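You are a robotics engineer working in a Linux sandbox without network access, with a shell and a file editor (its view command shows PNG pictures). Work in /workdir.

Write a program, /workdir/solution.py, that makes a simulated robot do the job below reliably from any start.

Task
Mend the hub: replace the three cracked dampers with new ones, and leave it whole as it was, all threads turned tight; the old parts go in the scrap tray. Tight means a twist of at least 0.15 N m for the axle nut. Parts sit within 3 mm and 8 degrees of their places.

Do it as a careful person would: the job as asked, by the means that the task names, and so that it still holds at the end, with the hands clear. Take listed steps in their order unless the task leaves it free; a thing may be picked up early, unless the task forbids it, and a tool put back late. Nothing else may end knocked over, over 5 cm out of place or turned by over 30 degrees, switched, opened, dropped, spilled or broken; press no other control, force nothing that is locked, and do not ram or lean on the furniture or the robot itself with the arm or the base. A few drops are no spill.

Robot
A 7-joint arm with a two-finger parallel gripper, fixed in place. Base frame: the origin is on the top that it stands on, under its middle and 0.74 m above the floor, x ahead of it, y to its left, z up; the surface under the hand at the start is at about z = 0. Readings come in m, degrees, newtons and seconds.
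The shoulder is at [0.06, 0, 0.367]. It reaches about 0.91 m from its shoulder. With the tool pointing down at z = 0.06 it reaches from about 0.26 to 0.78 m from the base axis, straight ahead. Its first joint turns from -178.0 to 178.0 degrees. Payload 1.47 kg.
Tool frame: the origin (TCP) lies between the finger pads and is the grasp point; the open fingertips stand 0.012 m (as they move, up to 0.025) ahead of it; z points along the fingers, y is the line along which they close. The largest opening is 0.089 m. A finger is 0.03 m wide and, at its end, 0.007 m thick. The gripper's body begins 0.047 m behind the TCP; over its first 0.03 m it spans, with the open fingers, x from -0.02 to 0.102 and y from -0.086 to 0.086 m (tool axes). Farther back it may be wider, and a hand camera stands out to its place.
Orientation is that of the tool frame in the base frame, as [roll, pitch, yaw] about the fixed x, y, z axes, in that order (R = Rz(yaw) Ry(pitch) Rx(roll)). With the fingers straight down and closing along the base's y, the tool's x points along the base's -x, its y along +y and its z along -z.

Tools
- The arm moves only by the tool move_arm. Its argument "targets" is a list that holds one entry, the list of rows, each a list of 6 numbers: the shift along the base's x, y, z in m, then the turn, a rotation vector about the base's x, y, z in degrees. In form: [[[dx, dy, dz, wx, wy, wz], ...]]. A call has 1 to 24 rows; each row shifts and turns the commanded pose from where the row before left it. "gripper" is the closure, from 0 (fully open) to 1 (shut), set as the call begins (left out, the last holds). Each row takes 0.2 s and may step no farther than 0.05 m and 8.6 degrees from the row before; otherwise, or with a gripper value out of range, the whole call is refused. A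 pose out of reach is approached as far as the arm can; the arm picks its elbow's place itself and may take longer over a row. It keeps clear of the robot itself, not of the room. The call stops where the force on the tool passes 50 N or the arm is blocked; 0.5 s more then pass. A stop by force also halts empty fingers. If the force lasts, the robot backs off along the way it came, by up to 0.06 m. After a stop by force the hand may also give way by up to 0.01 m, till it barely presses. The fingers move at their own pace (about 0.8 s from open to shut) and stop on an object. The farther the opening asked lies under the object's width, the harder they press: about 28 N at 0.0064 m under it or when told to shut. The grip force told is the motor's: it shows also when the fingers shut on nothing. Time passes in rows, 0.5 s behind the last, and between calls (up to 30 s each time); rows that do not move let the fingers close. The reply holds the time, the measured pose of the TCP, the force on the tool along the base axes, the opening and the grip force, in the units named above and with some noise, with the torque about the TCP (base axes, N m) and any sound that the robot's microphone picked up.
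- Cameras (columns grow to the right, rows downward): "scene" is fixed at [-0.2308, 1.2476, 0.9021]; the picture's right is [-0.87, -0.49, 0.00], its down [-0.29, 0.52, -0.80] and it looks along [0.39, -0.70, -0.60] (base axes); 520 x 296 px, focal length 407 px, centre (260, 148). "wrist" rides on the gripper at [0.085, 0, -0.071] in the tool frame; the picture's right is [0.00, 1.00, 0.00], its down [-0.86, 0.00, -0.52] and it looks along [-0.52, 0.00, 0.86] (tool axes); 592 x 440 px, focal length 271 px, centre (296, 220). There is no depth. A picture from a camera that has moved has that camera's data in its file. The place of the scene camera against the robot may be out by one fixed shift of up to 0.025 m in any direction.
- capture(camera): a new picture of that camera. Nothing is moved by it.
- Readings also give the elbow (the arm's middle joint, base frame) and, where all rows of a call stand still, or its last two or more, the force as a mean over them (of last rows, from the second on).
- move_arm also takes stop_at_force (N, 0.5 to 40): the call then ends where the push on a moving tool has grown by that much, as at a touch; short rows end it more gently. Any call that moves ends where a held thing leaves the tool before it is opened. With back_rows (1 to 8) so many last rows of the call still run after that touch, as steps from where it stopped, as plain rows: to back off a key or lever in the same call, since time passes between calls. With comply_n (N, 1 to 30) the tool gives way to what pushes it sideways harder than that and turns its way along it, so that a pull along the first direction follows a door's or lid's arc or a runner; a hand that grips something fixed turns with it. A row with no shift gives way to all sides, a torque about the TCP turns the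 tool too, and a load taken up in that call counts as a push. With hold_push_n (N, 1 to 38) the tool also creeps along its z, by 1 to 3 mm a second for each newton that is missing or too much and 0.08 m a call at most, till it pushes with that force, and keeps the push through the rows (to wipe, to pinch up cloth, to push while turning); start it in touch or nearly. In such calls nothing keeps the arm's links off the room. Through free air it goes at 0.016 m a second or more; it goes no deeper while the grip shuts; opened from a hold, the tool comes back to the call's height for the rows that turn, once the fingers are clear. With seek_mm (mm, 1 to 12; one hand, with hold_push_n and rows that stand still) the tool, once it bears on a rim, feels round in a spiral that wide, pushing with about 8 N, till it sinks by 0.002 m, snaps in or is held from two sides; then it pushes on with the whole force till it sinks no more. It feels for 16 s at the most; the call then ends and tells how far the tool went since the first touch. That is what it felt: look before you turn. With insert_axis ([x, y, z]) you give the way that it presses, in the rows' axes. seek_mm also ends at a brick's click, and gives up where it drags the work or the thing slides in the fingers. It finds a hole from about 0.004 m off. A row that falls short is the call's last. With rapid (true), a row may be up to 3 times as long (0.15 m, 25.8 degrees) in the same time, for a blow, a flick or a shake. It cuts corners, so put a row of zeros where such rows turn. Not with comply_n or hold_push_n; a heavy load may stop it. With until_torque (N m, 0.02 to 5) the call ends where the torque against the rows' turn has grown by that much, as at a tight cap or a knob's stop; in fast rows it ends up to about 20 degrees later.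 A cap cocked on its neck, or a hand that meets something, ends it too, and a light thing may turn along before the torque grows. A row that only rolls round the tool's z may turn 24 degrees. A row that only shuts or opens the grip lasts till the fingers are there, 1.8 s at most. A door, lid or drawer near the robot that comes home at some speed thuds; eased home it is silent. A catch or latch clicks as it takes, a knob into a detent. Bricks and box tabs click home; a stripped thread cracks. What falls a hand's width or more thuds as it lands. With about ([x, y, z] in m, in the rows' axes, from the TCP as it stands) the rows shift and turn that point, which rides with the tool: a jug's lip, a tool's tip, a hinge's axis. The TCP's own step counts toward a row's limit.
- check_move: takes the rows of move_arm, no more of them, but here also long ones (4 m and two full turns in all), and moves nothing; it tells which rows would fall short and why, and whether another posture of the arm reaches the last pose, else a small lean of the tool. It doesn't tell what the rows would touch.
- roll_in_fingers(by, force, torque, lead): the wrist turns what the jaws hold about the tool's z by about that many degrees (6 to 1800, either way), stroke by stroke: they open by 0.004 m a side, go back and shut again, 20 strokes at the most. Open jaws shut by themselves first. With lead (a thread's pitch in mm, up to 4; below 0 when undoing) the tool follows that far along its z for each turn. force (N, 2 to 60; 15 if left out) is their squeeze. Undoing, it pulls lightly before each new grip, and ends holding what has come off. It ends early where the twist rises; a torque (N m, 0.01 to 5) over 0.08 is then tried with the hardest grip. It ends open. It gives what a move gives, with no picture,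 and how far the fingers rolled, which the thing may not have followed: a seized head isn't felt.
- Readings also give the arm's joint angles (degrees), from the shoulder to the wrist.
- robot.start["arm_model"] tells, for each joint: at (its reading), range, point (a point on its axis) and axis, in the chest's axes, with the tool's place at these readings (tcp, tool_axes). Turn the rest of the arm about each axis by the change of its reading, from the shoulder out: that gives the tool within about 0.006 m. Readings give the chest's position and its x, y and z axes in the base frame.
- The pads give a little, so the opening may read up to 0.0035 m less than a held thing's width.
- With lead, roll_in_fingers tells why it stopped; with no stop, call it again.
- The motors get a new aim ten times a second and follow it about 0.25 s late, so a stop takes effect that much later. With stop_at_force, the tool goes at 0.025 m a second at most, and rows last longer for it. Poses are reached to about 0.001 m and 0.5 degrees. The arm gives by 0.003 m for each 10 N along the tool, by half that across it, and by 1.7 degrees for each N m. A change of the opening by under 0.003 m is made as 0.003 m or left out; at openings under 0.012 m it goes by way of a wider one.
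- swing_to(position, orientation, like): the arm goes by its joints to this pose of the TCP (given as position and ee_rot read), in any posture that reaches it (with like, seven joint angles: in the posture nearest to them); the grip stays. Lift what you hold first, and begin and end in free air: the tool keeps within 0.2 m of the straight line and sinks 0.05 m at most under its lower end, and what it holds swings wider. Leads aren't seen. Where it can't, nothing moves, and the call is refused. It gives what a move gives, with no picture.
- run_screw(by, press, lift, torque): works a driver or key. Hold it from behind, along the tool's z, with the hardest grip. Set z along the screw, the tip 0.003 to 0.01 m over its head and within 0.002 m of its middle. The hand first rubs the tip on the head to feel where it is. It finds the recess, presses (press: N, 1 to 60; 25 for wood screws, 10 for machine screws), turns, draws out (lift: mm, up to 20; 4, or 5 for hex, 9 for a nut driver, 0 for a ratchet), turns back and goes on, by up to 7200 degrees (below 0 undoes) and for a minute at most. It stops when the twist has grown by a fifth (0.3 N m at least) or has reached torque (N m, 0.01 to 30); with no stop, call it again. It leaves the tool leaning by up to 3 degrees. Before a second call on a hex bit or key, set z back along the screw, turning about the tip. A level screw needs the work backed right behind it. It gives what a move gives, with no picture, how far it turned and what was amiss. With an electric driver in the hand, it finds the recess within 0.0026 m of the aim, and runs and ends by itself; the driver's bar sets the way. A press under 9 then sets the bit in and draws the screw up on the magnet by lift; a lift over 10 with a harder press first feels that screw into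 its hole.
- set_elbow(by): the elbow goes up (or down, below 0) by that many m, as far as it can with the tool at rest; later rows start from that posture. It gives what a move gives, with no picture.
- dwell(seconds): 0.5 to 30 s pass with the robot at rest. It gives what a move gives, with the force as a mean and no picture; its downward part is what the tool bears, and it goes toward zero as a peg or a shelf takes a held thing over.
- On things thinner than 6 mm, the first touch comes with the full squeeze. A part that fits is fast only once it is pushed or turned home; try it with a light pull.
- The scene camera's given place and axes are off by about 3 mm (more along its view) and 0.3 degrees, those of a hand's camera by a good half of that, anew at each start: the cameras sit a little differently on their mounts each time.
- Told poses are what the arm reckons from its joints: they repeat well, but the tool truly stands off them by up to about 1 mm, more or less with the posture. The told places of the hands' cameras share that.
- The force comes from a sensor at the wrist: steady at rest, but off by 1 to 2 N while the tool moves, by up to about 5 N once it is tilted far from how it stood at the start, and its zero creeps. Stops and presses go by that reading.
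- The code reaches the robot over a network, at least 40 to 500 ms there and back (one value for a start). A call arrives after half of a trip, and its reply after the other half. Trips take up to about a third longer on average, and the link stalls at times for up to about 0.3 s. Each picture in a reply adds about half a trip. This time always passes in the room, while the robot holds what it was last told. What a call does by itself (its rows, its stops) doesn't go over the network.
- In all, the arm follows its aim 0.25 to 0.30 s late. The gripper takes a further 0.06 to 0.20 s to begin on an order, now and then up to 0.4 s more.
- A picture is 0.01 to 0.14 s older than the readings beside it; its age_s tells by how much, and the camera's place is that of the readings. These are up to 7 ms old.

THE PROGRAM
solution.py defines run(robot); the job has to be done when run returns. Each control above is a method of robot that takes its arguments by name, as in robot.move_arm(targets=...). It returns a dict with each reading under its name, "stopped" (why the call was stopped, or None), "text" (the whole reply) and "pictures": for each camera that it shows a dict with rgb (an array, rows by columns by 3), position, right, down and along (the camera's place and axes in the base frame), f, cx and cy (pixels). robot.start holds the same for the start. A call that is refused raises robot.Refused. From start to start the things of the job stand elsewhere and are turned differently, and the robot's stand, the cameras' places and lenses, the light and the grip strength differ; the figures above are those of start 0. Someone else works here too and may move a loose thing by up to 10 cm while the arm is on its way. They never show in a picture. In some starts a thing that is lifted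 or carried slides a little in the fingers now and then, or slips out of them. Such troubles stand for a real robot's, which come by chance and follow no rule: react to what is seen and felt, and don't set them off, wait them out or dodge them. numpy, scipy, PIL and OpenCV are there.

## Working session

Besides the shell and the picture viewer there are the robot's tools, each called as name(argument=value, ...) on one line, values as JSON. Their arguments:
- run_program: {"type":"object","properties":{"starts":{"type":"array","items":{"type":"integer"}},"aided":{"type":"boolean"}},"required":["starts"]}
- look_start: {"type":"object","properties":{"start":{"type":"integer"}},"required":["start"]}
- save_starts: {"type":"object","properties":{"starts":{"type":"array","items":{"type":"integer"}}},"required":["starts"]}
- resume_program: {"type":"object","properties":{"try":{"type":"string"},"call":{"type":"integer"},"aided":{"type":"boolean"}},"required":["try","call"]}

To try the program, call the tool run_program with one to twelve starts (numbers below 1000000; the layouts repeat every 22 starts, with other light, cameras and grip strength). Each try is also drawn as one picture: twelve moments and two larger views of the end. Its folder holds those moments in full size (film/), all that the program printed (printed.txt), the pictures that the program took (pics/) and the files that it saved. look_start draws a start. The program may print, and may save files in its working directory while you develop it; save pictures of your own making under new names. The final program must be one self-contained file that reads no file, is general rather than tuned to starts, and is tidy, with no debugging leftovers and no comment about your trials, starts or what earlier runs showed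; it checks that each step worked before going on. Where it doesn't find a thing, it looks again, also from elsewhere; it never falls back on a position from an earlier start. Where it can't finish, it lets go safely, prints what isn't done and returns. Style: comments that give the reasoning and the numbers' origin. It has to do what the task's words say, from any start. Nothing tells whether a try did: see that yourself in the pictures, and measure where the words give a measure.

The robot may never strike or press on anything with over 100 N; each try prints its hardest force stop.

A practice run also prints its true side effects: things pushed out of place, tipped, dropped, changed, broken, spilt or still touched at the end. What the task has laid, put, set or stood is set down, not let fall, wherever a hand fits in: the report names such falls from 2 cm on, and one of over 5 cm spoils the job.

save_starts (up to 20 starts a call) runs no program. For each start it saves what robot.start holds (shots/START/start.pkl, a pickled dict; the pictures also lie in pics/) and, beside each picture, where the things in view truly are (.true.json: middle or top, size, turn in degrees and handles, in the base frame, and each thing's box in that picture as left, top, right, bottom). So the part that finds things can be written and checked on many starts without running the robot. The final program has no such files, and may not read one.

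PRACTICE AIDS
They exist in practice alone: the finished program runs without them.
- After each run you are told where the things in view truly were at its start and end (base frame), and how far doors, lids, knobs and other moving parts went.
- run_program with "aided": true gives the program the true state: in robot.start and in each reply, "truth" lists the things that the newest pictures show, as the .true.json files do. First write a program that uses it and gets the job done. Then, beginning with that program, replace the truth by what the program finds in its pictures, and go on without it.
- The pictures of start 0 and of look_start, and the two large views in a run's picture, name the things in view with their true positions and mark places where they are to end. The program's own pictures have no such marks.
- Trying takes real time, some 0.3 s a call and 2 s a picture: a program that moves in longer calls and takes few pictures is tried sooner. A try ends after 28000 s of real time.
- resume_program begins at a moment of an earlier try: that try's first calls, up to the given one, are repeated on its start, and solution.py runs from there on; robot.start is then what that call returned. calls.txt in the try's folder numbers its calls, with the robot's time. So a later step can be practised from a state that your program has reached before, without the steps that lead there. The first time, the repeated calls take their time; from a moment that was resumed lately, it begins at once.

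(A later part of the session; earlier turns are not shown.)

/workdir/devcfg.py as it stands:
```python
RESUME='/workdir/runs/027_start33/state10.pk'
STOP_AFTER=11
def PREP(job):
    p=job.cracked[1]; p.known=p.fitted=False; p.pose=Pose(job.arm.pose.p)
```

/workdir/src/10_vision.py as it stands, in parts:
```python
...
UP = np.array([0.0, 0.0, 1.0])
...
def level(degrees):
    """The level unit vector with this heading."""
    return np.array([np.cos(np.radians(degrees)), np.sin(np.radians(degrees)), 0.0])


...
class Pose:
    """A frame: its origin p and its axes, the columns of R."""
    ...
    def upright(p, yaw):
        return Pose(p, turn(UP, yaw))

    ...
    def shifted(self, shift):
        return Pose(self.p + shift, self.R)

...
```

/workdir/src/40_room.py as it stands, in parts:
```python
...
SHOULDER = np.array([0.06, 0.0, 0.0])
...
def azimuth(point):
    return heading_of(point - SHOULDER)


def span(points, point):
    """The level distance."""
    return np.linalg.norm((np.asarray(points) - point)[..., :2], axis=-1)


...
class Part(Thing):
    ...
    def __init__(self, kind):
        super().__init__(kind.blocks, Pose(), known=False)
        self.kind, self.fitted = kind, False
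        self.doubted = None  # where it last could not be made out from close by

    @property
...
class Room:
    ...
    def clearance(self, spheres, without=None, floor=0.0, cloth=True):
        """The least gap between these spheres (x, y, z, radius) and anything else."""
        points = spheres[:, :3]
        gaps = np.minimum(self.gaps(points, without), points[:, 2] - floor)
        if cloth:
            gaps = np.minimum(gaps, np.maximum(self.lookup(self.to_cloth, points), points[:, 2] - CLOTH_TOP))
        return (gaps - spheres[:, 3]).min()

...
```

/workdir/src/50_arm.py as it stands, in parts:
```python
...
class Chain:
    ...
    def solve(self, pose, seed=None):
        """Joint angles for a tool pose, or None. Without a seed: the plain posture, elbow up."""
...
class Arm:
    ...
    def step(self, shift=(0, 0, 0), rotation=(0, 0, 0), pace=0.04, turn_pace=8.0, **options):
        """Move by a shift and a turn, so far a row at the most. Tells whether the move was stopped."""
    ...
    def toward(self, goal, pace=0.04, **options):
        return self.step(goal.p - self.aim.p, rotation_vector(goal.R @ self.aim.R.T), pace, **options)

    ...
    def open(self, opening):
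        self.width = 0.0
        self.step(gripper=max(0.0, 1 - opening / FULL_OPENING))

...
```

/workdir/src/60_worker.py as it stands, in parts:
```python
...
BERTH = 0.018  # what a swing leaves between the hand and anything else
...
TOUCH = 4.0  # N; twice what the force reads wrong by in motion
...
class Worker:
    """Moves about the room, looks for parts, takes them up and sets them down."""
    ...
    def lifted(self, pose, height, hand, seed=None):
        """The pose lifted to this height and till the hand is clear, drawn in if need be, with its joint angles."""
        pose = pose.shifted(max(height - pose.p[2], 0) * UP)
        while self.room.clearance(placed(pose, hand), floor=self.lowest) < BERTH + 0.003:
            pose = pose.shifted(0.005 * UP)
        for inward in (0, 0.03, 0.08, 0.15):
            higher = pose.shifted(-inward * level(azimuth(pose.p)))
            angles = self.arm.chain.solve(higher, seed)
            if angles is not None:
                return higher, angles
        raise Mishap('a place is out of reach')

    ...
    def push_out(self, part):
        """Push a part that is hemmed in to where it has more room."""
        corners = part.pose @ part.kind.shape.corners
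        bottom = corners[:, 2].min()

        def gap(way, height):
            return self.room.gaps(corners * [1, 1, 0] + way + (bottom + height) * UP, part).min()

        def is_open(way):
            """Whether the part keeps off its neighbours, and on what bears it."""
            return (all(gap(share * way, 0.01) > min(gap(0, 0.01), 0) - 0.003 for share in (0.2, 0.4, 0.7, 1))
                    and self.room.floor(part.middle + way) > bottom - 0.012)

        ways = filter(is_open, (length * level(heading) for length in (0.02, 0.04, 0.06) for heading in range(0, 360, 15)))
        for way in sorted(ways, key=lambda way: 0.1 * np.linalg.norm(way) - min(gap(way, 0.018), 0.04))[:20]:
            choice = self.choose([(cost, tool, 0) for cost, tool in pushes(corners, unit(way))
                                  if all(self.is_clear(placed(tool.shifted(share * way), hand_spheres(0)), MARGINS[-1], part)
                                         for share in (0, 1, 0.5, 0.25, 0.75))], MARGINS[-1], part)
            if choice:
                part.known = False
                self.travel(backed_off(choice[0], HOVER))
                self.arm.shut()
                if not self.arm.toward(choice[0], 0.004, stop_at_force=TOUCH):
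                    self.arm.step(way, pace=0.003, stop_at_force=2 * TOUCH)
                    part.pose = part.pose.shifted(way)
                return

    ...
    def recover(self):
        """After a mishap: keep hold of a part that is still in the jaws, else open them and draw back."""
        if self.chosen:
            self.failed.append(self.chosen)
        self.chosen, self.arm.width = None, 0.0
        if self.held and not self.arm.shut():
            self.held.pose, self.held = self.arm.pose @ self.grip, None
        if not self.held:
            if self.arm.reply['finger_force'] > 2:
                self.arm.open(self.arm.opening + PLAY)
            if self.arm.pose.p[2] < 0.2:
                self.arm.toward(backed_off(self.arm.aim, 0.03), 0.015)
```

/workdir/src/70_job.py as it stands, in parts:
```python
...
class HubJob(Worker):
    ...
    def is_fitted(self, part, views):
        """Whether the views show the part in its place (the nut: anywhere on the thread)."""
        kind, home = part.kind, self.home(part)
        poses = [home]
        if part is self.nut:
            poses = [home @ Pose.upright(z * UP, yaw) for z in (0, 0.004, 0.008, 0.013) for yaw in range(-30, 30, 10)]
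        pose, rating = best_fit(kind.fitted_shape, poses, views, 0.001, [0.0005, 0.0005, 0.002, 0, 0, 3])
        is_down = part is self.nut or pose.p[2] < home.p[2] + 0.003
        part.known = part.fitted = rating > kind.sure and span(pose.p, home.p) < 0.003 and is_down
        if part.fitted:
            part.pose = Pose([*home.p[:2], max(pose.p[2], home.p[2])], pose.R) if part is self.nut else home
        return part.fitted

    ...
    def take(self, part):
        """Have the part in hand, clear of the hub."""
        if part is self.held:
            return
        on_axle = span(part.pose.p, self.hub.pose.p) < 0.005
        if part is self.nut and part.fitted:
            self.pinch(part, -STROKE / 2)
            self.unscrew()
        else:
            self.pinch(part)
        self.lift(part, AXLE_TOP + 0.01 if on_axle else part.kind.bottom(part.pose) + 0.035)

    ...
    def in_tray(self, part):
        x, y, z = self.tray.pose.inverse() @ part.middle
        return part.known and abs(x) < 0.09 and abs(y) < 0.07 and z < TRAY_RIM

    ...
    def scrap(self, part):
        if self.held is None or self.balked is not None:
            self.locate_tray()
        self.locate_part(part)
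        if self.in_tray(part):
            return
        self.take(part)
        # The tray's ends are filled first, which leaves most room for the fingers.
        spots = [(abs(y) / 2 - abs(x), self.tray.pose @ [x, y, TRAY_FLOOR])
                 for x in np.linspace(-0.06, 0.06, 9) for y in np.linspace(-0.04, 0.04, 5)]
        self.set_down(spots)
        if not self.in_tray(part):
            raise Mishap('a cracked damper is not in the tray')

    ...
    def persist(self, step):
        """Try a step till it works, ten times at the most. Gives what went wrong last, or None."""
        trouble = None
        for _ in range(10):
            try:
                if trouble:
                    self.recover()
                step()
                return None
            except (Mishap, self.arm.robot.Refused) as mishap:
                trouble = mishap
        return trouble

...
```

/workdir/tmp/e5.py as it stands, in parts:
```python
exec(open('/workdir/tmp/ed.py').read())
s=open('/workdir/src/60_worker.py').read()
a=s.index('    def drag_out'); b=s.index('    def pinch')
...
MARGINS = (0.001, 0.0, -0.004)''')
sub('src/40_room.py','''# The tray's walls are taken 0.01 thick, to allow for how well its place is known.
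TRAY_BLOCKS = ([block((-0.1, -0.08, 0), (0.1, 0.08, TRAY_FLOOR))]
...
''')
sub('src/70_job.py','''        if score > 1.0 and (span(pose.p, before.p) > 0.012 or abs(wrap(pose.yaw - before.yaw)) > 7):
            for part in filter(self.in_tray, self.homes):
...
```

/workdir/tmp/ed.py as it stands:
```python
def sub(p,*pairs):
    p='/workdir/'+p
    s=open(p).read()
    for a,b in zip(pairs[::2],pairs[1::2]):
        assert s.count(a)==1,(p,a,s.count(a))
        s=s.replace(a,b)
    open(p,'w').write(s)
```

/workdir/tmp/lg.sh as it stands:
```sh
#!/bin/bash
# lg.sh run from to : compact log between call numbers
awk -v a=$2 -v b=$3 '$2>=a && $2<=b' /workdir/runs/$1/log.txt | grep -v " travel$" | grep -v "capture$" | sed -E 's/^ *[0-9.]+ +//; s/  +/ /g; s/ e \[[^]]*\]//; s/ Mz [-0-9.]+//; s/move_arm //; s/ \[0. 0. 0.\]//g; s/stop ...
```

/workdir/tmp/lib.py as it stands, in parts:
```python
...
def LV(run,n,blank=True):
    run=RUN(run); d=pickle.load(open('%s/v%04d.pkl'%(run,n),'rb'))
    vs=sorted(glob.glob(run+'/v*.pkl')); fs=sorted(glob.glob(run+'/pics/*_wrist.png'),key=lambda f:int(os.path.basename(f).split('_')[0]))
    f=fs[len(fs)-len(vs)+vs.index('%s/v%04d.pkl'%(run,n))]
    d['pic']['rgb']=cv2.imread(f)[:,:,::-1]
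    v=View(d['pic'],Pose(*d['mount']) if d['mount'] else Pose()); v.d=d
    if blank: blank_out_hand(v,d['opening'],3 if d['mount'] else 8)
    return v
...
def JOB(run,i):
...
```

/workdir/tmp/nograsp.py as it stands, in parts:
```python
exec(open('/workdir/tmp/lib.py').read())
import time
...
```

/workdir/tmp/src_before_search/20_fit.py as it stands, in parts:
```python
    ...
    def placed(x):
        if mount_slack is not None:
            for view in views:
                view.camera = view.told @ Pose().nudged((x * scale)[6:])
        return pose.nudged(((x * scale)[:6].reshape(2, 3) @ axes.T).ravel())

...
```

```bash
cd /workdir && tmp/lg.sh 031_start33 184 228 200; tmp/lg.sh 031_start33 236 244 200;  tmp/lg.sh 031_start33 270 284 200
```

```text
184 find_tray (209.0 143.6 0.0 | y87.6 t0.0) score 1.66
184 locate_part cracked damper
184 find cracked damper
185 . swing_to dq=1 q=[55, -27, 2, 157, 1, 50, 0] -> [227.3 251.6 244.9] F [0.9, 0.4, 0.0] w 0.0158 ff 0.0 
186 examine cracked damper [0.227 0.258 0.012]
187 . swing_to dq=0 q=[59, -6, 1, 164, 0, 22, 63] -> [208.6 258.5 129.7] F [0.3, -0.3, 0.7] w 0.0158 ff 0.0 
189 . swing_to dq=3 q=[58, -6, -4, 164, 0, 22, -63] -> [235.3 240.8 129.7] F [0.2, 0.3, 0.2] w 0.0158 ff 0.0 
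190 best_fit (227.2 260.2 -0.3 | y-95.0 t0.2) rating 0.61
190 = True (227.2 260.3 0.0 | y-95.1 t0.0) TRUTH d=[-0.8 0.3 -0.1] yaw -95.0 tilt 180
190 pinch cracked damper
190 choose_grasp cracked damper 0
190 push_out cracked damper
191 . swing_to dq=20 q=[56, 1, 12, 164, -57, 17, 48] -> [168. 270.1 98.8] F [0.6, 0.2, 0.3] w 0.0158 ff 0.1 
192 . d=1x [ 0. 0. -5.] -> [169. 270.1 92.9] F [0.2, 0.4, 0.3] w 0.0158 ff 0.1 
193 . gripper=1.0 d=1x -> [168.9 270.1 92.9] F [0.36, 0.33, 0.39] w 0.0 ff 22.9 
194 . saf=4.0 d=15x [ 15.5 0. -58. ] -> [183.6 270.6 37.7] F [-0.2, -0.2, 1.1] w 0.0 ff 22.4 stopped in row 15: TOUCH as was asked; the commanded pose now lies on the row's line, as far along as the t
194 MISHAP the fingers cannot get at the cracked damper
194 recover
195 . gripper=0.82 d=1x -> [183.7 270.6 37.6] F [-0.18, -0.06, 0.68] w 0.0158 ff 0.0 
196 . d=2x [-7.8 0. 29. ] -> [175.3 270.5 67.2] F [0.0, 0.0, 0.0] w 0.0158 ff 0.1 
196 scrap cracked damper
196 locate_tray
197 . d=1x [ 0. 0. 33.4] -> [175.7 270.3 100.5] F [0.0, 0.4, 0.4] w 0.0158 ff 0.0 
198 . swing_to dq=0 q=[43, -46, 1, 164, 0, 62, 0] -> [233.7 167.1 269. ] F [-0.1, 0.0, 0.1] w 0.0158 ff 0.0 
199 find_tray (209.0 143.6 0.0 | y86.9 t0.0) score 1.66
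199 locate_part cracked damper
199 find cracked damper
200 . swing_to dq=1 q=[55, -19, 2, 152, 1, 48, -1] -> [240.2 280.4 240.3] F [0.0, -0.2, 0.1] w 0.0158 ff 0.0 
201 examine cracked damper [0.214 0.257 0.012]
202 . swing_to dq=3 q=[59, -8, 3, 165, 1, 22, 62] -> [195. 257.6 129.6] F [0.2, 0.3, 0.8] w 0.0158 ff 0.1 
204 . swing_to dq=0 q=[55, -7, 1, 165, 0, 22, -63] -> [223.3 241.3 129.3] F [0.1, 0.0, 0.2] w 0.0158 ff 0.0 
205 best_fit (228.1 260.4 -0.7 | y-94.5 t0.8) rating 0.63
205 = True (228.1 260.3 0.0 | y-94.4 t0.0) TRUTH d=[-0.9 0.3 -0.1] yaw -95.0 tilt 180
205 pinch cracked damper
205 choose_grasp cracked damper 0
205 push_out cracked damper
206 . swing_to dq=16 q=[60, 2, 8, 163, -58, 17, 48] -> [169.7 270.9 98.1] F [0.5, 0.2, 0.5] w 0.0158 ff 0.1 
207 . d=1x [ 0. 0. -5.] -> [169.3 270.8 93.2] F [0.3, 0.0, 0.4] w 0.0158 ff 0.2 
208 . gripper=1.0 d=1x -> [169.5 270.9 93.2] F [0.37, 0.04, 0.24] w 0.0 ff 22.3 
209 . saf=4.0 d=15x [ 15.5 0. -58. ] -> [183.9 269.4 37.2] F [0.1, -0.7, 1.4] w 0.0 ff 22.8 stopped in row 15: TOUCH as was asked; the commanded pose now lies on the row's line, as far along as the to
209 MISHAP the fingers cannot get at the cracked damper
209 recover
210 . gripper=0.82 d=1x -> [184.6 270. 36.9] F [-0.1, -0.24, 0.87] w 0.0158 ff 0.0 
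211 . d=2x [-7.8 0. 29. ] -> [177. 270.1 66.8] F [0.4, 0.1, 0.2] w 0.0158 ff 0.0 
211 scrap cracked damper
211 locate_tray
212 . d=1x [ 0. 0. 33.6] -> [176.1 270. 99.8] F [0.2, 0.0, 0.6] w 0.0158 ff 0.1 
213 . swing_to dq=0 q=[44, -46, 0, 164, 0, 62, 0] -> [233.1 167.1 269. ] F [0.7, -0.4, 0.0] w 0.0158 ff 0.0 
214 find_tray (209.0 143.6 0.0 | y86.4 t0.0) score 1.66
214 locate_part cracked damper
214 find cracked damper
215 . swing_to dq=1 q=[56, -19, 2, 152, 1, 48, -1] -> [240.8 281.1 240.8] F [0.3, -0.1, 0.3] w 0.0158 ff 0.1 
217 . swing_to dq=0 q=[61, -24, 0, 156, 0, 49, -86] -> [208. 273.4 240.5] F [0.2, -0.1, 0.3] w 0.0158 ff 0.1 
218 examine cracked damper [0.229 0.259 0.012]
219 . swing_to dq=4 q=[56, -6, 4, 164, 1, 22, 63] -> [209.7 259.6 129.5] F [0.4, 0.1, 0.2] w 0.0158 ff 0.1 
221 . swing_to dq=0 q=[54, -6, 0, 164, 0, 22, -64] -> [237.8 241.7 129.7] F [0.1, 0.1, 0.6] w 0.0158 ff 0.0 
222 best_fit (229.6 260.6 -0.5 | y-94.8 t0.2) rating 0.59
222 = True (229.7 260.6 0.0 | y-94.7 t0.0) TRUTH d=[-0.3 0.6 -0.1] yaw -95.0 tilt 180
222 pinch cracked damper
222 choose_grasp cracked damper 0
222 push_out cracked damper
223 . d=4x [ 0. 0. 120.4] -> [237.3 241.8 249.9] F [0.5, -0.1, 0.4] w 0.0158 ff 0.1 
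224 . swing_to dq=0 q=[57, -45, 2, 171, 13, 42, 65] -> [187.9 250.5 250.2] F [0.4, -0.1, 0.2] w 0.0158 ff 0.0 
225 . d=5x [ 0. 0. -148.9] -> [188.5 250.7 101. ] F [0.4, 0.2, 0.3] w 0.0158 ff 0.0 
226 . gripper=1.0 d=1x -> [188.4 250.8 101. ] F [0.23, 0.03, 0.32] w 0.0 ff 23.1 
227 . saf=4.0 d=15x [ 0. 15.5 -57.9] -> [188.1 266. 43.2] F [-0.1, -0.2, 0.8] w 0.0 ff 22.4 
228 . saf=8.0 d=7x [19.3 -5.2 0. ] -> [207.2 260.7 43.1] F [-0.2, 0.5, 0.6] w 0.0 ff 22.5 
228 MISHAP the fingers cannot get at the cracked damper
228 recover
236 . swing_to dq=2 q=[57, -7, 2, 165, 1, 22, 62] -> [209.3 251.8 129.8] F [0.2, 0.2, 0.4] w 0.0158 ff 0.1 
238 . swing_to dq=0 q=[53, -7, 0, 165, 1, 22, -64] -> [236.4 233.2 129.7] F [0.4, 0.1, 0.1] w 0.0158 ff 0.1 
239 best_fit (241.7 256.2 -0.1 | y-80.4 t1.0) rating 0.60
239 = True (241.8 256.0 0.0 | y-80.2 t0.0) TRUTH d=[-0.2 -0. -0.1] yaw -80.0 tilt 180
239 pinch cracked damper
239 choose_grasp cracked damper 0
239 push_out cracked damper
240 . swing_to dq=10 q=[50, 1, 10, 164, -1, 15, 151] -> [203.6 256.3 101.2] F [0.5, -0.2, 0.3] w 0.0158 ff 0.0 
241 . d=1x [ 0. 0. -5.] -> [203.2 256.5 96.3] F [0.3, -0.1, 0.4] w 0.0158 ff 0.0 
242 . gripper=1.0 d=1x -> [203. 256.3 96.1] F [0.33, 0.0, 0.4] w 0.0 ff 22.3 
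243 . saf=4.0 d=15x [ 0. 0. -60.] -> [203.2 256.5 36.2] F [0.2, -0.5, 0.3] w 0.0 ff 22.7 
244 . saf=8.0 d=7x [20. 0. 0.] -> [223.2 256.2 36.2] F [-0.3, -0.2, 1.2] w 0.0 ff 22.6 
244 MISHAP the fingers cannot get at the cracked damper
244 recover
270 . swing_to dq=9 q=[30, 4, 9, 152, -1, 25, -62] -> [335.3 231.1 129.4] F [0.4, 0.0, 0.3] w 0.0158 ff 0.1 
271 best_fit (329.9 249.7 -0.6 | y-63.0 t0.6) rating 0.65
271 = True (330.0 249.8 0.0 | y-63.1 t0.0) TRUTH d=[-1. -0.2 -0.1] yaw -63.0 tilt 180
271 pinch cracked damper
271 choose_grasp cracked damper 0
271 = (23.9 0.0 35.8 | y-180.0 t170.0) w 0.053
272 . swing_to dq=0 q=[27, 11, 9, 151, 27, 18, -106] -> [345.5 219.9 94.9] F [0.0, -0.1, 0.5] w 0.0158 ff 0.1 
273 . gripper=0.22 d=1x -> [345.4 219.7 95. ] F [0.25, 0.04, 0.46] w 0.0686 ff 0.1 
273 confirm cracked damper
274 best_fit (330.1 249.9 0.0 | y-62.8 t0.0) rating 0.59
274 = (330.1 249.9 0.0 | y-62.8 t0.0) TRUTH d=[-0.9 -0.1 -0.1] yaw -63.0 tilt 180
275 . saf=4.0 d=6x [ -1.8 4. -24.6] [0. 0. 0.2] -> [343.8 223.4 71. ] F [0.4, 0.0, 0.6] w 0.0686 ff 0.1 
276 . saf=4.0 d=9x [ -2.7 5.4 -34.5] -> [341.7 228.7 36.4] F [0.5, 0.2, 0.4] w 0.0686 ff 0.1 
277 . gripper=1.0 d=1x -> [341.4 228.5 36.5] F [0.03, -0.38, 1.96] w 0.0521 ff 27.4 
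277 lift cracked damper 0.035
278 . d=3x [ 0. 0. 35.] -> [340.8 228.6 71. ] F [0.8, 0.1, 0.0] w 0.0521 ff 27.1 
279 measure_grip
279 best_fit (329.6 249.9 34.1 | y-62.7 t0.6) rating 0.74
279 = (17.43 0.19 40.31 | [-0.1 -9.8 -0.4]) rate 0.74 TRUTH d=[-0.4 -0.1 0.1] yaw -63.0 tilt 180
279 set_down
279 MISHAP a place is out of reach
279 recover
280 . gripper=1.0 d=1x -> [340.8 228.6 70.9] F [0.49, 0.0, 0.15] w 0.0521 ff 27.4 
280 scrap cracked damper
280 locate_part cracked damper
280 set_down
280 MISHAP a place is out of reach
280 recover
281 . gripper=1.0 d=1x -> [340.8 228.6 70.9] F [0.51, -0.02, 0.14] w 0.0521 ff 27.2 
281 scrap cracked damper
281 locate_part cracked damper
281 set_down
281 MISHAP a place is out of reach
281 recover
282 . gripper=1.0 d=1x -> [340.8 228.6 70.9] F [0.5, 0.0, 0.18] w 0.0521 ff 27.7 
282 scrap cracked damper
282 locate_part cracked damper
282 set_down
282 MISHAP a place is out of reach
282 recover
283 . gripper=1.0 d=1x -> [340.8 228.6 70.9] F [0.49, -0.03, 0.13] w 0.0521 ff 27.6 
283 scrap cracked damper
283 locate_part cracked damper
283 set_down
283 MISHAP a place is out of reach
283 recover
284 . gripper=1.0 d=1x -> [340.8 228.6 70.9] F [0.51, 0.0, 0.12] w 0.0521 ff 27.6 
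284 set_down
```

```bash
cd /workdir && ls runs/031_start33 | grep -v "^v" | head -20; cat > tmp/t31.py <<'EOF'
exec(open('/workdir/tmp/lib.py').read())
job=JOB('031_start33',10)
job.tray.pose=Pose.upright([0.209,0.1376,0],88.1)
p=job.cracked[1]; p.known=False; p.fitted=False
v=LV('031_start33',279)
job.held=p; job.grip=Pose(*v.d['grip']); job.arm.width=job.arm.opening=0.0521
job.arm.pose=job.arm.aim=v.tool; job.arm.joints=job.arm.chain.solve(v.tool,[27, 11, 9, 151, 27, 18, -106])
print(job.arm.joints, job.hub.pose.p)
l=Worker.lifted
def lifted(self,pose,height,hand,seed=None):
    try:
        r=l(self,pose,height,hand,seed); print('h %.2f'%height,'seed' if seed is not None else 'goal',pose.p.round(3),r[0].p.round(3),r[1].round()); return r
    except Mishap: print('FAIL h %.2f'%height,'seed' if seed is not None else 'goal',pose.p.round(3),pose.yaw,pose.tilt); raise
Worker.lifted=lifted
try: job.scrap(p)
except Exception as e: print(repr(e))
EOF
python3 tmp/t31.py | tail -30
```

```text
calls.txt
film
film.png
log.txt
pics
printed.txt
solution.py
state10.pk
state99.pk
[  27.18694667   16.63560206   11.11873304  150.20384665   29.85186872   13.47234514 -108.24290364] [0.25900948 0.3386072  0.        ]
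h 0.09 seed [0.34  0.228 0.071] [0.34  0.228 0.105] [  29.    9.    8.  151.   26.   20. -104.]
FAIL h 0.09 goal [0.186 0.166 0.101] 3.135319576293447 169.99802054511753
Mishap('a place is out of reach')
```

```bash
cd /workdir && cat > tmp/e1.py <<'EOF'
exec(open('/workdir/tmp/ed.py').read())
sub('src/60_worker.py','''        """The pose lifted to this height and till the hand is clear, drawn in if need be, with its joint angles."""
        pose = pose.shifted(max(height - pose.p[2], 0) * UP)
        while self.room.clearance(placed(pose, hand), floor=self.lowest) < BERTH + 0.003:
            pose = pose.shifted(0.005 * UP)
        for inward in (0, 0.03, 0.08, 0.15):
            higher = pose.shifted(-inward * level(azimuth(pose.p)))
            angles = self.arm.chain.solve(higher, seed)
''','''        """The pose lifted to this height and till the hand is clear, drawn in or out if need be, with its joint angles."""
        for outward in (0, -0.03, 0.03, -0.08, 0.08, -0.15):
            higher = pose.shifted(max(height - pose.p[2], 0) * UP + outward * level(azimuth(pose.p)))
            while self.room.clearance(placed(higher, hand), floor=self.lowest) < BERTH + 0.003:
                higher = higher.shifted(0.005 * UP)
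            angles = self.arm.chain.solve(higher, seed)
''')
sub('src/60_worker.py','''                if not self.arm.toward(choice[0], 0.004, stop_at_force=TOUCH):
                    self.arm.step(way''','''                self.arm.toward(choice[0], 0.004, stop_at_force=TOUCH)
                if np.linalg.norm(choice[0].p - self.arm.pose.p) < 0.005:
                    self.arm.step(way''')
sub('src/70_job.py','''ten times at the most. Gives what went wrong last, or None."""
        trouble = None
        for _ in range(10):''','''15 times at the most. Gives what went wrong last, or None."""
        trouble = None
        for _ in range(15):''')
EOF
python3 tmp/e1.py; python3 tmp/t31.py | tail -12; cat build.sh; cat src/10_vision.py src/20_fit.py
```

```text
[  27.18694667   16.63560206   11.11873304  150.20384665   29.85186872   13.47234514 -108.24290364] [0.25900948 0.3386072  0.        ]
h 0.09 seed [0.34  0.228 0.071] [0.34  0.228 0.105] [  29.    9.    8.  151.   26.   20. -104.]
h 0.09 goal [0.186 0.166 0.101] [0.168 0.142 0.346] [ 63. -73.   1. 163.  -8.  85.  61.]
AttributeError("'Fake' object has no attribute 'move_arm'")
#!/bin/bash
cd /workdir
if [ "$1" = final ]; then cat src/*.py > solution.py; else cat src/*.py dev.py > solution.py; fi
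python3 -m py_compile solution.py && wc -l solution.py
import contextlib
import copy
import functools
import time

import cv2
import numpy as np
from scipy.spatial.transform import Rotation

UP = np.array([0.0, 0.0, 1.0])


def unit(vectors):
    return np.asarray(vectors) / np.linalg.norm(vectors, axis=-1, keepdims=True)


def turn(axis, degrees):
    """The matrix of a turn about an axis."""
    return cv2.Rodrigues(unit(axis) * np.radians(degrees))[0]


def rotation_vector(matrix):
    """Axis times angle (degrees) of a turn."""
    return Rotation.from_matrix(matrix).as_rotvec(degrees=True)


def level(degrees):
    """The level unit vector with this heading."""
    return np.array([np.cos(np.radians(degrees)), np.sin(np.radians(degrees)), 0.0])


def heading_of(vector):
    return np.degrees(np.arctan2(vector[1], vector[0]))


def angle_between(a, b):
    return np.degrees(np.arccos(np.clip(unit(a) @ unit(b), -1, 1)))


def swing_between(a, b):
    """The least turn that takes direction a to b."""
    axis = np.cross(a, b)
    return turn(axis if np.linalg.norm(axis) > 1e-9 else [1, 0, 0], angle_between(a, b))


def wrap(degrees, period=360.0):
    return (degrees + period / 2) % period - period / 2


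def ticks(half, step):
    """Steps both ways from 0, up to `half`."""
    count = int(half / step + 1e-6)
    return step * np.arange(-count, count + 1)


def square(centre, half, step):
    """A level grid of points round a centre."""
    return centre + np.array([(x, y, 0) for x in ticks(half, step) for y in ticks(half, step)])


class Pose:
    """A frame: its origin p and its axes, the columns of R."""

    def __init__(self, p=(0, 0, 0), R=np.eye(3)):
        self.p, self.R = np.array(p, float), np.array(R, float)

    @staticmethod
    def upright(p, yaw):
        return Pose(p, turn(UP, yaw))

    def __matmul__(self, other):
        if isinstance(other, Pose):
            return Pose(self.p + self.R @ other.p, self.R @ other.R)
        return np.asarray(other) @ self.R.T + self.p

    def inverse(self):
        return Pose(-self.R.T @ self.p, self.R.T)

    def shifted(self, shift):
        return Pose(self.p + shift, self.R)

    def nudged(self, step):
        """Moved by a shift (m) and a rotation vector (radians) about its own origin."""
        return Pose(self.p + step[:3], cv2.Rodrigues(np.asarray(step[3:], float))[0] @ self.R)

    @property
    def yaw(self):
        return heading_of(self.R[:, 0])

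    @property
    def tilt(self):
        return angle_between(self.R[:, 2], UP)


def ring(radius, corners=32, at=(0, 0), phase=0.0):
    """A regular polygon, anticlockwise."""
    angles = np.radians(phase) + np.arange(corners) * 2 * np.pi / corners
    return np.asarray(at) + radius * np.c_[np.cos(angles), np.sin(angles)]


class Shape:
    """A solid made of upright prisms, with points along its edges to be looked for in pictures.

    A prism is (outline, bottom, top, edges); one that tapers has two outlines. An anticlockwise
    outline adds matter, a clockwise one cuts a hole. `edges` names those that show: t(op),
    b(ottom), s(ides), and the l(ower) or u(pper) rim of a taper where it joins an upright wall.
    `colour` is given where the whole solid has one that can be told from the rest.
    Of a `matt` solid only the edges on its outline show.
    """

    CELL = 0.00025

    def __init__(self, prisms, colour=None, spacing=0.0015, matt=False):
        self.colour, self.solids = colour, []
        self.radius = max(np.abs(outline).max() for outline, *_ in prisms) + 0.001
        # For the test of sight the solid is a grid of columns, each with a bottom and a top.
        n = int(2 * self.radius / self.CELL) + 1
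        self.bottoms, self.tops = np.full((n, n), 1.0), np.full((n, n), -1.0)
        rows = []
        for outline, z0, z1, edges in prisms:
            outlines = outline if np.ndim(outline) == 3 else (outline, outline)
            low, high = (np.c_[o, np.full(len(o), z)] for o, z in zip(outlines, (z0, z1)))
            rows += self._edge_rows(low, high, edges, spacing)
            cells = [np.round((o + self.radius) / self.CELL * 16).astype(np.int32) for o in outlines]
            mask = np.minimum(*[cv2.fillPoly(np.zeros((n, n), np.uint8), [c], 1, shift=4) for c in cells])
            if cv2.contourArea(cells[0], True) > 0:
                self.solids.append((low, high))
                mask = cv2.erode(mask, np.ones((3, 3))) > 0
                self.bottoms[mask] = np.minimum(self.bottoms[mask], z0)
                self.tops[mask] = np.maximum(self.tops[mask], z1)
            else:
                mask = cv2.dilate(mask, np.ones((3, 3))) > 0
                self.tops[mask] = np.minimum(self.tops[mask], z0)
        self.corners = np.vstack([rim for solid in self.solids for rim in solid])
        self.points, self.tangents, self.faces_a, self.faces_b = (np.array(column) for column in zip(*rows))
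        self.faint = matt | ((self.faces_a * self.faces_b).sum(1) > 0.95)

    @staticmethod
    def _edge_rows(low, high, edges, spacing):
        """For points along the edges: place, direction, and the normals of the two faces that meet there."""
        sides = np.roll(low, -1, 0) - low
        walls, faces = unit(np.cross(sides, UP)), unit(np.cross(sides, high - low))
        for i in range(len(low)):
            for name, a, b, other in (('t', high[i - 1], high[i], UP), ('b', low[i - 1], low[i], -UP),
                                      ('u', high[i - 1], high[i], walls[i - 1]), ('l', low[i - 1], low[i], walls[i - 1]),
                                      ('s', low[i], high[i], faces[i])):
                if name in edges:
                    n = max(1, int(np.linalg.norm(b - a) / spacing))
                    yield from ((a + (b - a) * (k + 0.5) / n, unit(b - a), faces[i - 1], other) for k in range(n))

    def hides(self, points, eye):
        """Whether the solid lies between each point and the eye (all in its own frame)."""
        march = points[:, None] + unit(eye - points)[:, None] * np.arange(0.001, 2.5 * self.radius, 0.001)[:, None]
        cells = np.clip(np.round((march[..., :2] + self.radius) / self.CELL).astype(int), 0, len(self.tops) - 1)
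        column = cells[..., 1], cells[..., 0]
        return ((march[..., 2] > self.bottoms[column] + 1e-4) & (march[..., 2] < self.tops[column] - 1e-4)).any(1)

    def edges_seen(self, eye):
        """Indices of the edge points that show from the eye, and which of them are on the outline."""
        rays = eye - self.points
        a, b = (rays * self.faces_a).sum(1) > 0, (rays * self.faces_b).sum(1) > 0
        index = np.flatnonzero(np.where(self.faint, a != b, a | b))
        index = index[~self.hides(self.points[index], eye)]
        return index, (a != b)[index]


# The wrist camera in the tool's frame, as told (x right, y down, z along).
CAMERA = Pose([0.085, 0, -0.071], turn([0, 1, 0], -31.15) @ turn(UP, 90))


class View:
    """A picture of the wrist camera. `mount` is how the camera truly sits against its told pose."""

    def __init__(self, picture, mount=Pose()):
        self.rgb = np.ascontiguousarray(picture['rgb'])
        self.told = Pose(picture['position'], np.array([picture[k] for k in ('right', 'down', 'along')]).T)
        self.camera, self.tool = self.told @ mount, self.told @ CAMERA.inverse()
        self.f = picture['f']
        # Pixel indices count from the middle of the first pixel, the camera's data from its edge.
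        self.centre = np.array([picture['cx'], picture['cy']]) - 0.5
        self.usable = np.ones(self.rgb.shape[:2], np.uint8)
        self.usable[:3] = self.usable[-3:] = self.usable[:, :3] = self.usable[:, -3:] = 0
        self.smoothed = cv2.GaussianBlur(self.rgb.astype(np.float32), (0, 0), 0.6)

    def project(self, points):
        local = (np.asarray(points) - self.camera.p) @ self.camera.R
        return self.centre + self.f * local[..., :2] / np.maximum(local[..., 2:], 1e-3)

    def at_height(self, pixels, z):
        """Where the rays through these pixels meet the height z."""
        flat = (np.asarray(pixels, float) - self.centre) / self.f
        rays = np.concatenate([flat, np.ones_like(flat[..., :1])], -1) @ self.camera.R.T
        return self.camera.p + rays * (z - self.camera.p[2]) / np.minimum(rays[..., 2:], -1e-3)

    @staticmethod
    def sample(image, pixels):
        """The image at these pixels, 0 outside it."""
        flat = np.clip(pixels, -9, 9999).reshape(-1, 2).astype(np.float32)
        width = 1024
        padded = np.zeros((-(-max(len(flat), 1) // width) * width, 2), np.float32)
        padded[:len(flat)] = flat
        values = cv2.remap(image, padded.reshape(-1, width, 2), None, cv2.INTER_LINEAR)
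        return values.reshape(-1, *image.shape[2:])[:len(flat)].reshape(pixels.shape[:-1] + image.shape[2:])

    def edge_points(self, shape, pose):
        """The shape's visible edge points (own frame), their normals in the picture, and which are on its outline."""
        index, outline = shape.edges_seen(pose.inverse() @ self.camera.p)
        points = shape.points[index]
        pixels = self.project(pose @ points)
        along = self.project(pose @ (points + 1e-4 * shape.tangents[index])) - pixels
        length = np.linalg.norm(along, axis=1)
        # An edge seen end on has no direction worth following.
        keep = (self.sample(self.usable, pixels) > 0) & (length > 0.25 * np.percentile(np.r_[length, 0], 90))
        return points[keep], along[keep, ::-1] * [1, -1] / length[keep, None], outline[keep]

    def find_edges(self, shape, pose, reach):
        """Look across each visible edge of the shape, up to `reach` pixels, for a step in colour.

        Gives what edge_points gives, with the steps' offsets and their sharpness (0 to 1) put in.
        """
        points, normals, outline = self.edge_points(shape, pose)
        pixels, along = self.project(pose @ points), normals[:, ::-1] * [-1, 1]
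        steps = np.arange(-reach - 1, reach + 1.01, 0.5)
        lines = pixels[:, None] + normals[:, None] * steps[:, None]
        colours = sum(self.sample(self.smoothed, lines + k * along[:, None]) for k in (-1, 0, 1)) / 3
        # Contrast is taken against the brightness at hand, so that steps between dark faces count too.
        slope = np.linalg.norm(colours[:, 2:] - colours[:, :-2], axis=2)
        gain = 1 / (20 + np.linalg.norm(colours[:, 1:-1], axis=2))
        peaks = (slope[:, 1:-1] >= slope[:, :-2]) & (slope[:, 1:-1] > slope[:, 2:])
        contrast = (slope * gain)[:, 1:-1]
        sharp = peaks * contrast ** 2 / (contrast ** 2 + 0.08 ** 2)
        best = np.argmax(sharp * np.exp(-0.5 * (steps[2:-2] / reach) ** 2), axis=1)
        row = np.arange(len(best))
        a, b, c = (slope[row, best + k] for k in range(3))
        offsets = steps[2:-2][best] + 0.25 * np.clip((a - c) / np.minimum(a - 2 * b + c, -1e-6), -1, 1)
        return points, normals, offsets, sharp[row, best], outline


def fit(shape, pose, views, slack, reaches=(6, 4, 3, 2, 2, 1.5), axes=np.eye(3), mount_slack=None):
    """Move the shape till its edges lie on those in the views.

    `slack` is how far the pose may be out, as standard deviations along and about the `axes` (m,
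    degrees; 0 holds it fast). With `mount_slack` the camera's seat on its mount is fitted too.
    Gives the pose, the share of edge points that were found within a pixel, and the seat.
    """
    scale = np.r_[slack, np.zeros(6) if mount_slack is None else mount_slack] * np.tile([1] * 3 + [np.pi / 180] * 3, 2)
    free = np.flatnonzero(scale)
    x = np.zeros(12)

    def placed(x):
        if mount_slack is not None:
            for view in views:
                view.camera = view.told @ Pose().nudged((x * scale)[6:])
        return pose.nudged(((x * scale)[:6].reshape(2, 3) @ axes.T).ravel())

    def across(x, found):
        now = placed(x)
        return np.concatenate([(v.project(now @ f[0]) * f[1]).sum(1) for v, f in zip(views, found)])

    for reach in reaches:
        now = placed(x)
        found = [view.find_edges(shape, now, reach) for view in views]
        base = across(x, found)
        if len(base) < 12:
            break
        offsets, sharp = (np.concatenate([f[k] for f in found]) for k in (2, 3))
        slopes = np.stack([(across(x + 1e-3 * np.eye(12)[k], found) - base) / 1e-3 for k in free], 1)
        # Neighbouring edge points err alike: a view counts as 30 readings, each good to 0.3 pixels.
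        worth = 30 * len(views) / len(base) / 0.3 ** 2
        step = np.zeros(len(free))
        for width in (reach, reach / 2, reach / 3, reach / 3):
            weights = worth * sharp / (1 + ((offsets - slopes @ step) / width) ** 2) ** 2
            step = np.linalg.solve(slopes.T @ (slopes * weights[:, None]) + np.eye(len(free)),
                                   slopes.T @ (weights * offsets) - x[free])
        x[free] += step
    now = placed(x)
    return now, match(shape, now, views), Pose().nudged((x * scale)[6:])


def match(shape, pose, views):
    """How well the views bear the pose out, 0 to 1. Outlines count thrice: inner edges may be faint."""
    scores = []
    for view in views:
        _, _, offsets, sharp, outline = view.find_edges(shape, pose, 2)
        if len(offsets) >= 12:
            scores.append(np.average(sharp * np.exp(-0.5 * (offsets / 0.8) ** 2), weights=1 + 2 * outline))
    return float(np.mean(scores)) if scores else 0.0
```

```bash
cd /workdir && cat > tmp/e1.py <<'EOF'
exec(open('/workdir/tmp/ed.py').read())
sub('src/60_worker.py','''        """The pose lifted to this height and till the hand is clear, drawn in or out if need be, with its joint angles."""
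        for outward in (0, -0.03, 0.03, -0.08, 0.08, -0.15):
            higher = pose.shifted(max(height - pose.p[2], 0) * UP + outward * level(azimuth(pose.p)))
''','''        """The pose lifted to this height and till the hand is clear, and its joint angles.

        If need be it is drawn toward the middle of the arm's reach, 0.4 from the shoulder.
        """
        inward = np.sign(0.4 - span(pose.p, SHOULDER)) * level(azimuth(pose.p))
        for shift in (0, 0.03, 0.08, 0.15):
            higher = pose.shifted(max(height - pose.p[2], 0) * UP + shift * inward)
''')
sub('src/60_worker.py','inward = np.sign','easier = np.sign')
sub('src/60_worker.py','shift * inward','shift * easier')
EOF
python3 tmp/e1.py; python3 tmp/t31.py | tail -12; echo "" > devcfg.py; ./build.sh final
```

```text
[  27.18694667   16.63560206   11.11873304  150.20384665   29.85186872   13.47234514 -108.24290364] [0.25900948 0.3386072  0.        ]
h 0.09 seed [0.34  0.228 0.071] [0.34  0.228 0.105] [  29.    9.    8.  151.   26.   20. -104.]
h 0.09 goal [0.186 0.166 0.101] [0.234 0.23  0.106] [ 50.  -2.  -2. 168. -45.  10.  90.]
AttributeError("'Fake' object has no attribute 'move_arm'")
1756 solution.py
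```

run_program(starts=[46,47])

```text
start 46: the program ran to its end; ended at 737 s after 430 calls; force stops 0; side effects: none; picture: runs/032_start46/film.png
truly, at the start (base frame, m): rear hub middle [0.508, 0.149, 0.066], turned -133.0 degrees; rear sprocket middle [0.508, 0.149, 0.077], turned -43.0 degrees; spacer collar middle [0.508, 0.149, 0.106], turned -133.0 degrees; new damper middle [0.651, 0.229, 0.021], turned -66.0 degrees; new damper middle [0.701, 0.184, 0.021], turned -57.0 degrees; new damper middle [0.844, 0.262, 0.014], turned -141.0 degrees; axle nut middle [0.508, 0.149, 0.12], turned -133.0 degrees; hub scrap top [0.361, 0.001, 0.004], turned -137.0 degrees; scrap tray middle [0.361, 0.001, 0.018], turned -137.0 degrees; leaflet middle [0.704, -0.038, 0.133], turned -138.0 degrees
truly, at the end (base frame, m): rear hub middle [0.508, 0.149, 0.066], turned -133.0 degrees; rear sprocket middle [0.508, 0.149, 0.077], turned -43.0 degrees; axle nut middle [0.508, 0.149, 0.12], turned 53.0 degrees; cracked damper middle [0.352, -0.009, 0.016], turned -2.0 degrees; cracked damper middle [0.318, -0.041, 0.016], turned 21.0 degrees; cracked damper middle [0.407, 0.041, 0.016], turned 37.0 degrees; hub scrap top [0.361, 0.001, 0.004], turned -137.0 degrees; scrap tray middle [0.361, 0.001, 0.018], turned -137.0 degrees; leaflet middle [0.704, -0.038, 0.133], turned -138.0 degrees
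The hub is mended.

start 47: the program ran to its end; ended at 621 s after 368 calls; force stops 0; side effects: none; picture: runs/032_start47/film.png
truly, at the start (base frame, m): rear hub middle [0.209, -0.49, 0.066], turned 140.0 degrees; rear sprocket middle [0.209, -0.49, 0.077], turned -130.0 degrees; spacer collar middle [0.209, -0.49, 0.106], turned 140.0 degrees; new damper middle [0.358, -0.522, 0.021], turned -101.0 degrees; new damper middle [0.414, -0.622, 0.021], turned 140.0 degrees; new damper middle [0.317, -0.653, 0.021], turned 54.0 degrees; axle nut middle [0.209, -0.49, 0.12], turned 140.0 degrees; hub scrap top [0.081, -0.301, 0.004], turned 142.0 degrees; leaflet middle [-0.037, -0.587, 0.133], turned 130.0 degrees; scrap tray middle [0.081, -0.301, 0.018], turned 142.0 degrees
truly, at the end (base frame, m): rear hub middle [0.209, -0.49, 0.066], turned 140.0 degrees; rear sprocket middle [0.209, -0.491, 0.077], turned -130.0 degrees; spacer collar middle [0.209, -0.491, 0.106], turned 134.0 degrees; axle nut middle [0.209, -0.49, 0.12], turned 25.0 degrees; cracked damper middle [0.071, -0.294, 0.016], turned -88.0 degrees; cracked damper middle [0.128, -0.341, 0.016], turned -49.0 degrees; cracked damper middle [0.035, -0.266, 0.016], turned -65.0 degrees; hub scrap top [0.081, -0.301, 0.004], turned 142.0 degrees; scrap tray middle [0.081, -0.301, 0.018], turned 142.0 degrees; leaflet middle [-0.037, -0.587, 0.133], turned 130.0 degrees
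The hub is mended.
```

View /workdir/runs/032_start46/film.png

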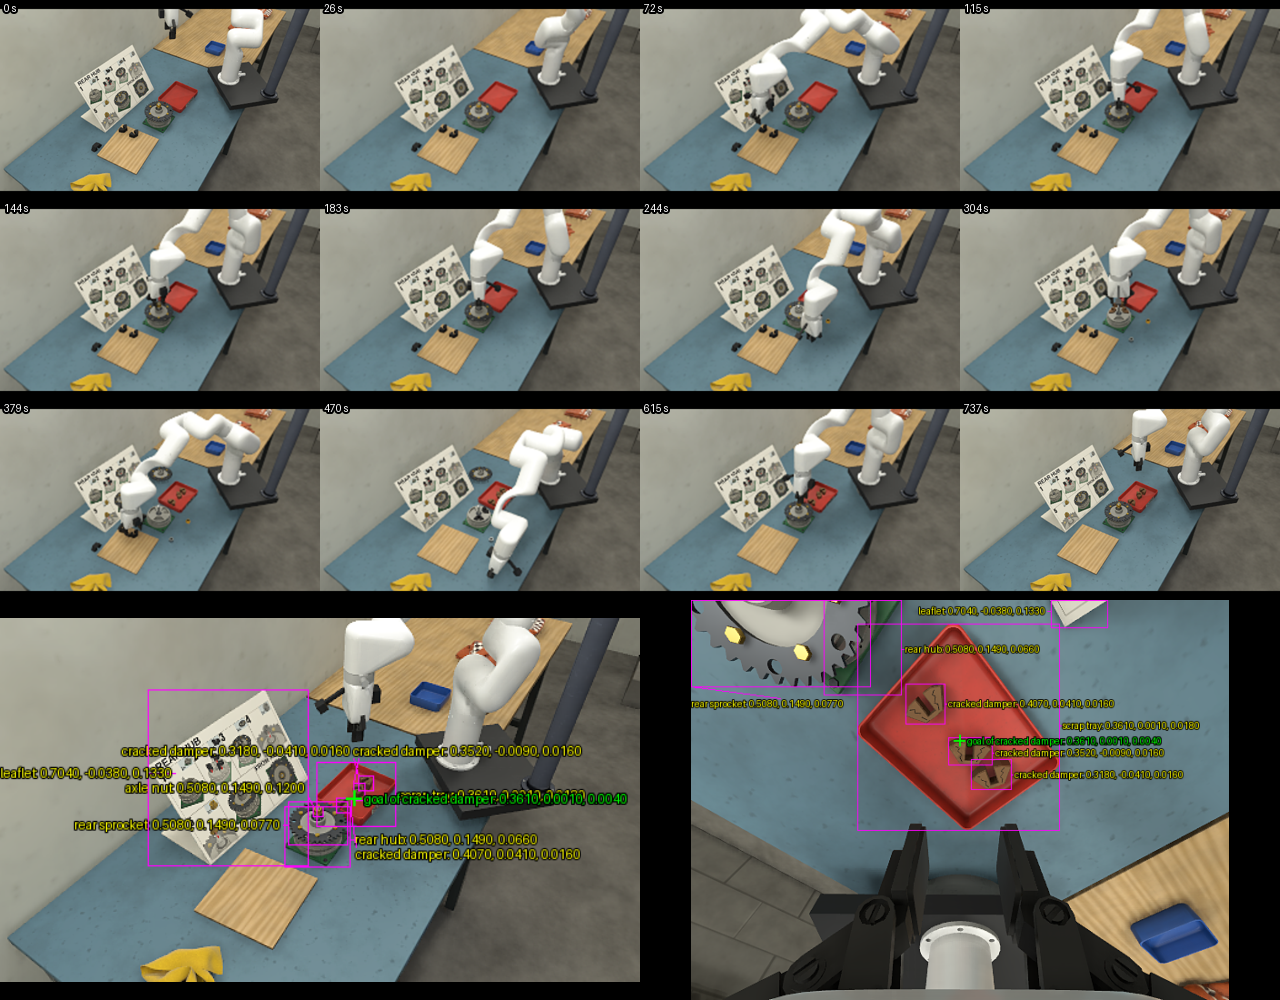

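```bash
cd /workdir && cp solution.py tmp/final_032.py && cat > tmp/e1.py <<'EOF'
exec(open('/workdir/tmp/ed.py').read())
sub('src/40_room.py','''        self.kind, self.fitted = kind, False
''','''        self.kind, self.fitted = kind, False
        self.fallen = False  # it slipped out of the jaws: even in its place it may then lie badly, and is set down anew
''')
sub('src/60_worker.py','''            self.held.pose, self.held = self.arm.pose @ self.grip, None
''','''            self.held.pose, self.held.fallen = self.arm.pose @ self.grip, True
            self.held = None
''')
sub('src/70_job.py','''        on_axle = span(part.pose.p, self.hub.pose.p) < 0.005
''','''        part.fallen = False
        on_axle = span(part.pose.p, self.hub.pose.p) < 0.005
''')
sub('src/70_job.py','''        if self.in_tray(part):
            return
''','''        if self.in_tray(part) and not part.fallen:
            return
''')
sub('src/70_job.py','''        if part.fitted:
            return
        self.take_for_seating''','''        if part.fitted and not part.fallen:
            return
        self.take_for_seating''')
EOF
python3 tmp/e1.py; echo "DROPS = {'axle nut':0.25,'spacer':0.25,'sprocket':0.2,'new damper':0.15,'cracked damper':0.15}" > devcfg.py; ./build.sh
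```

```text
1912 solution.py
```

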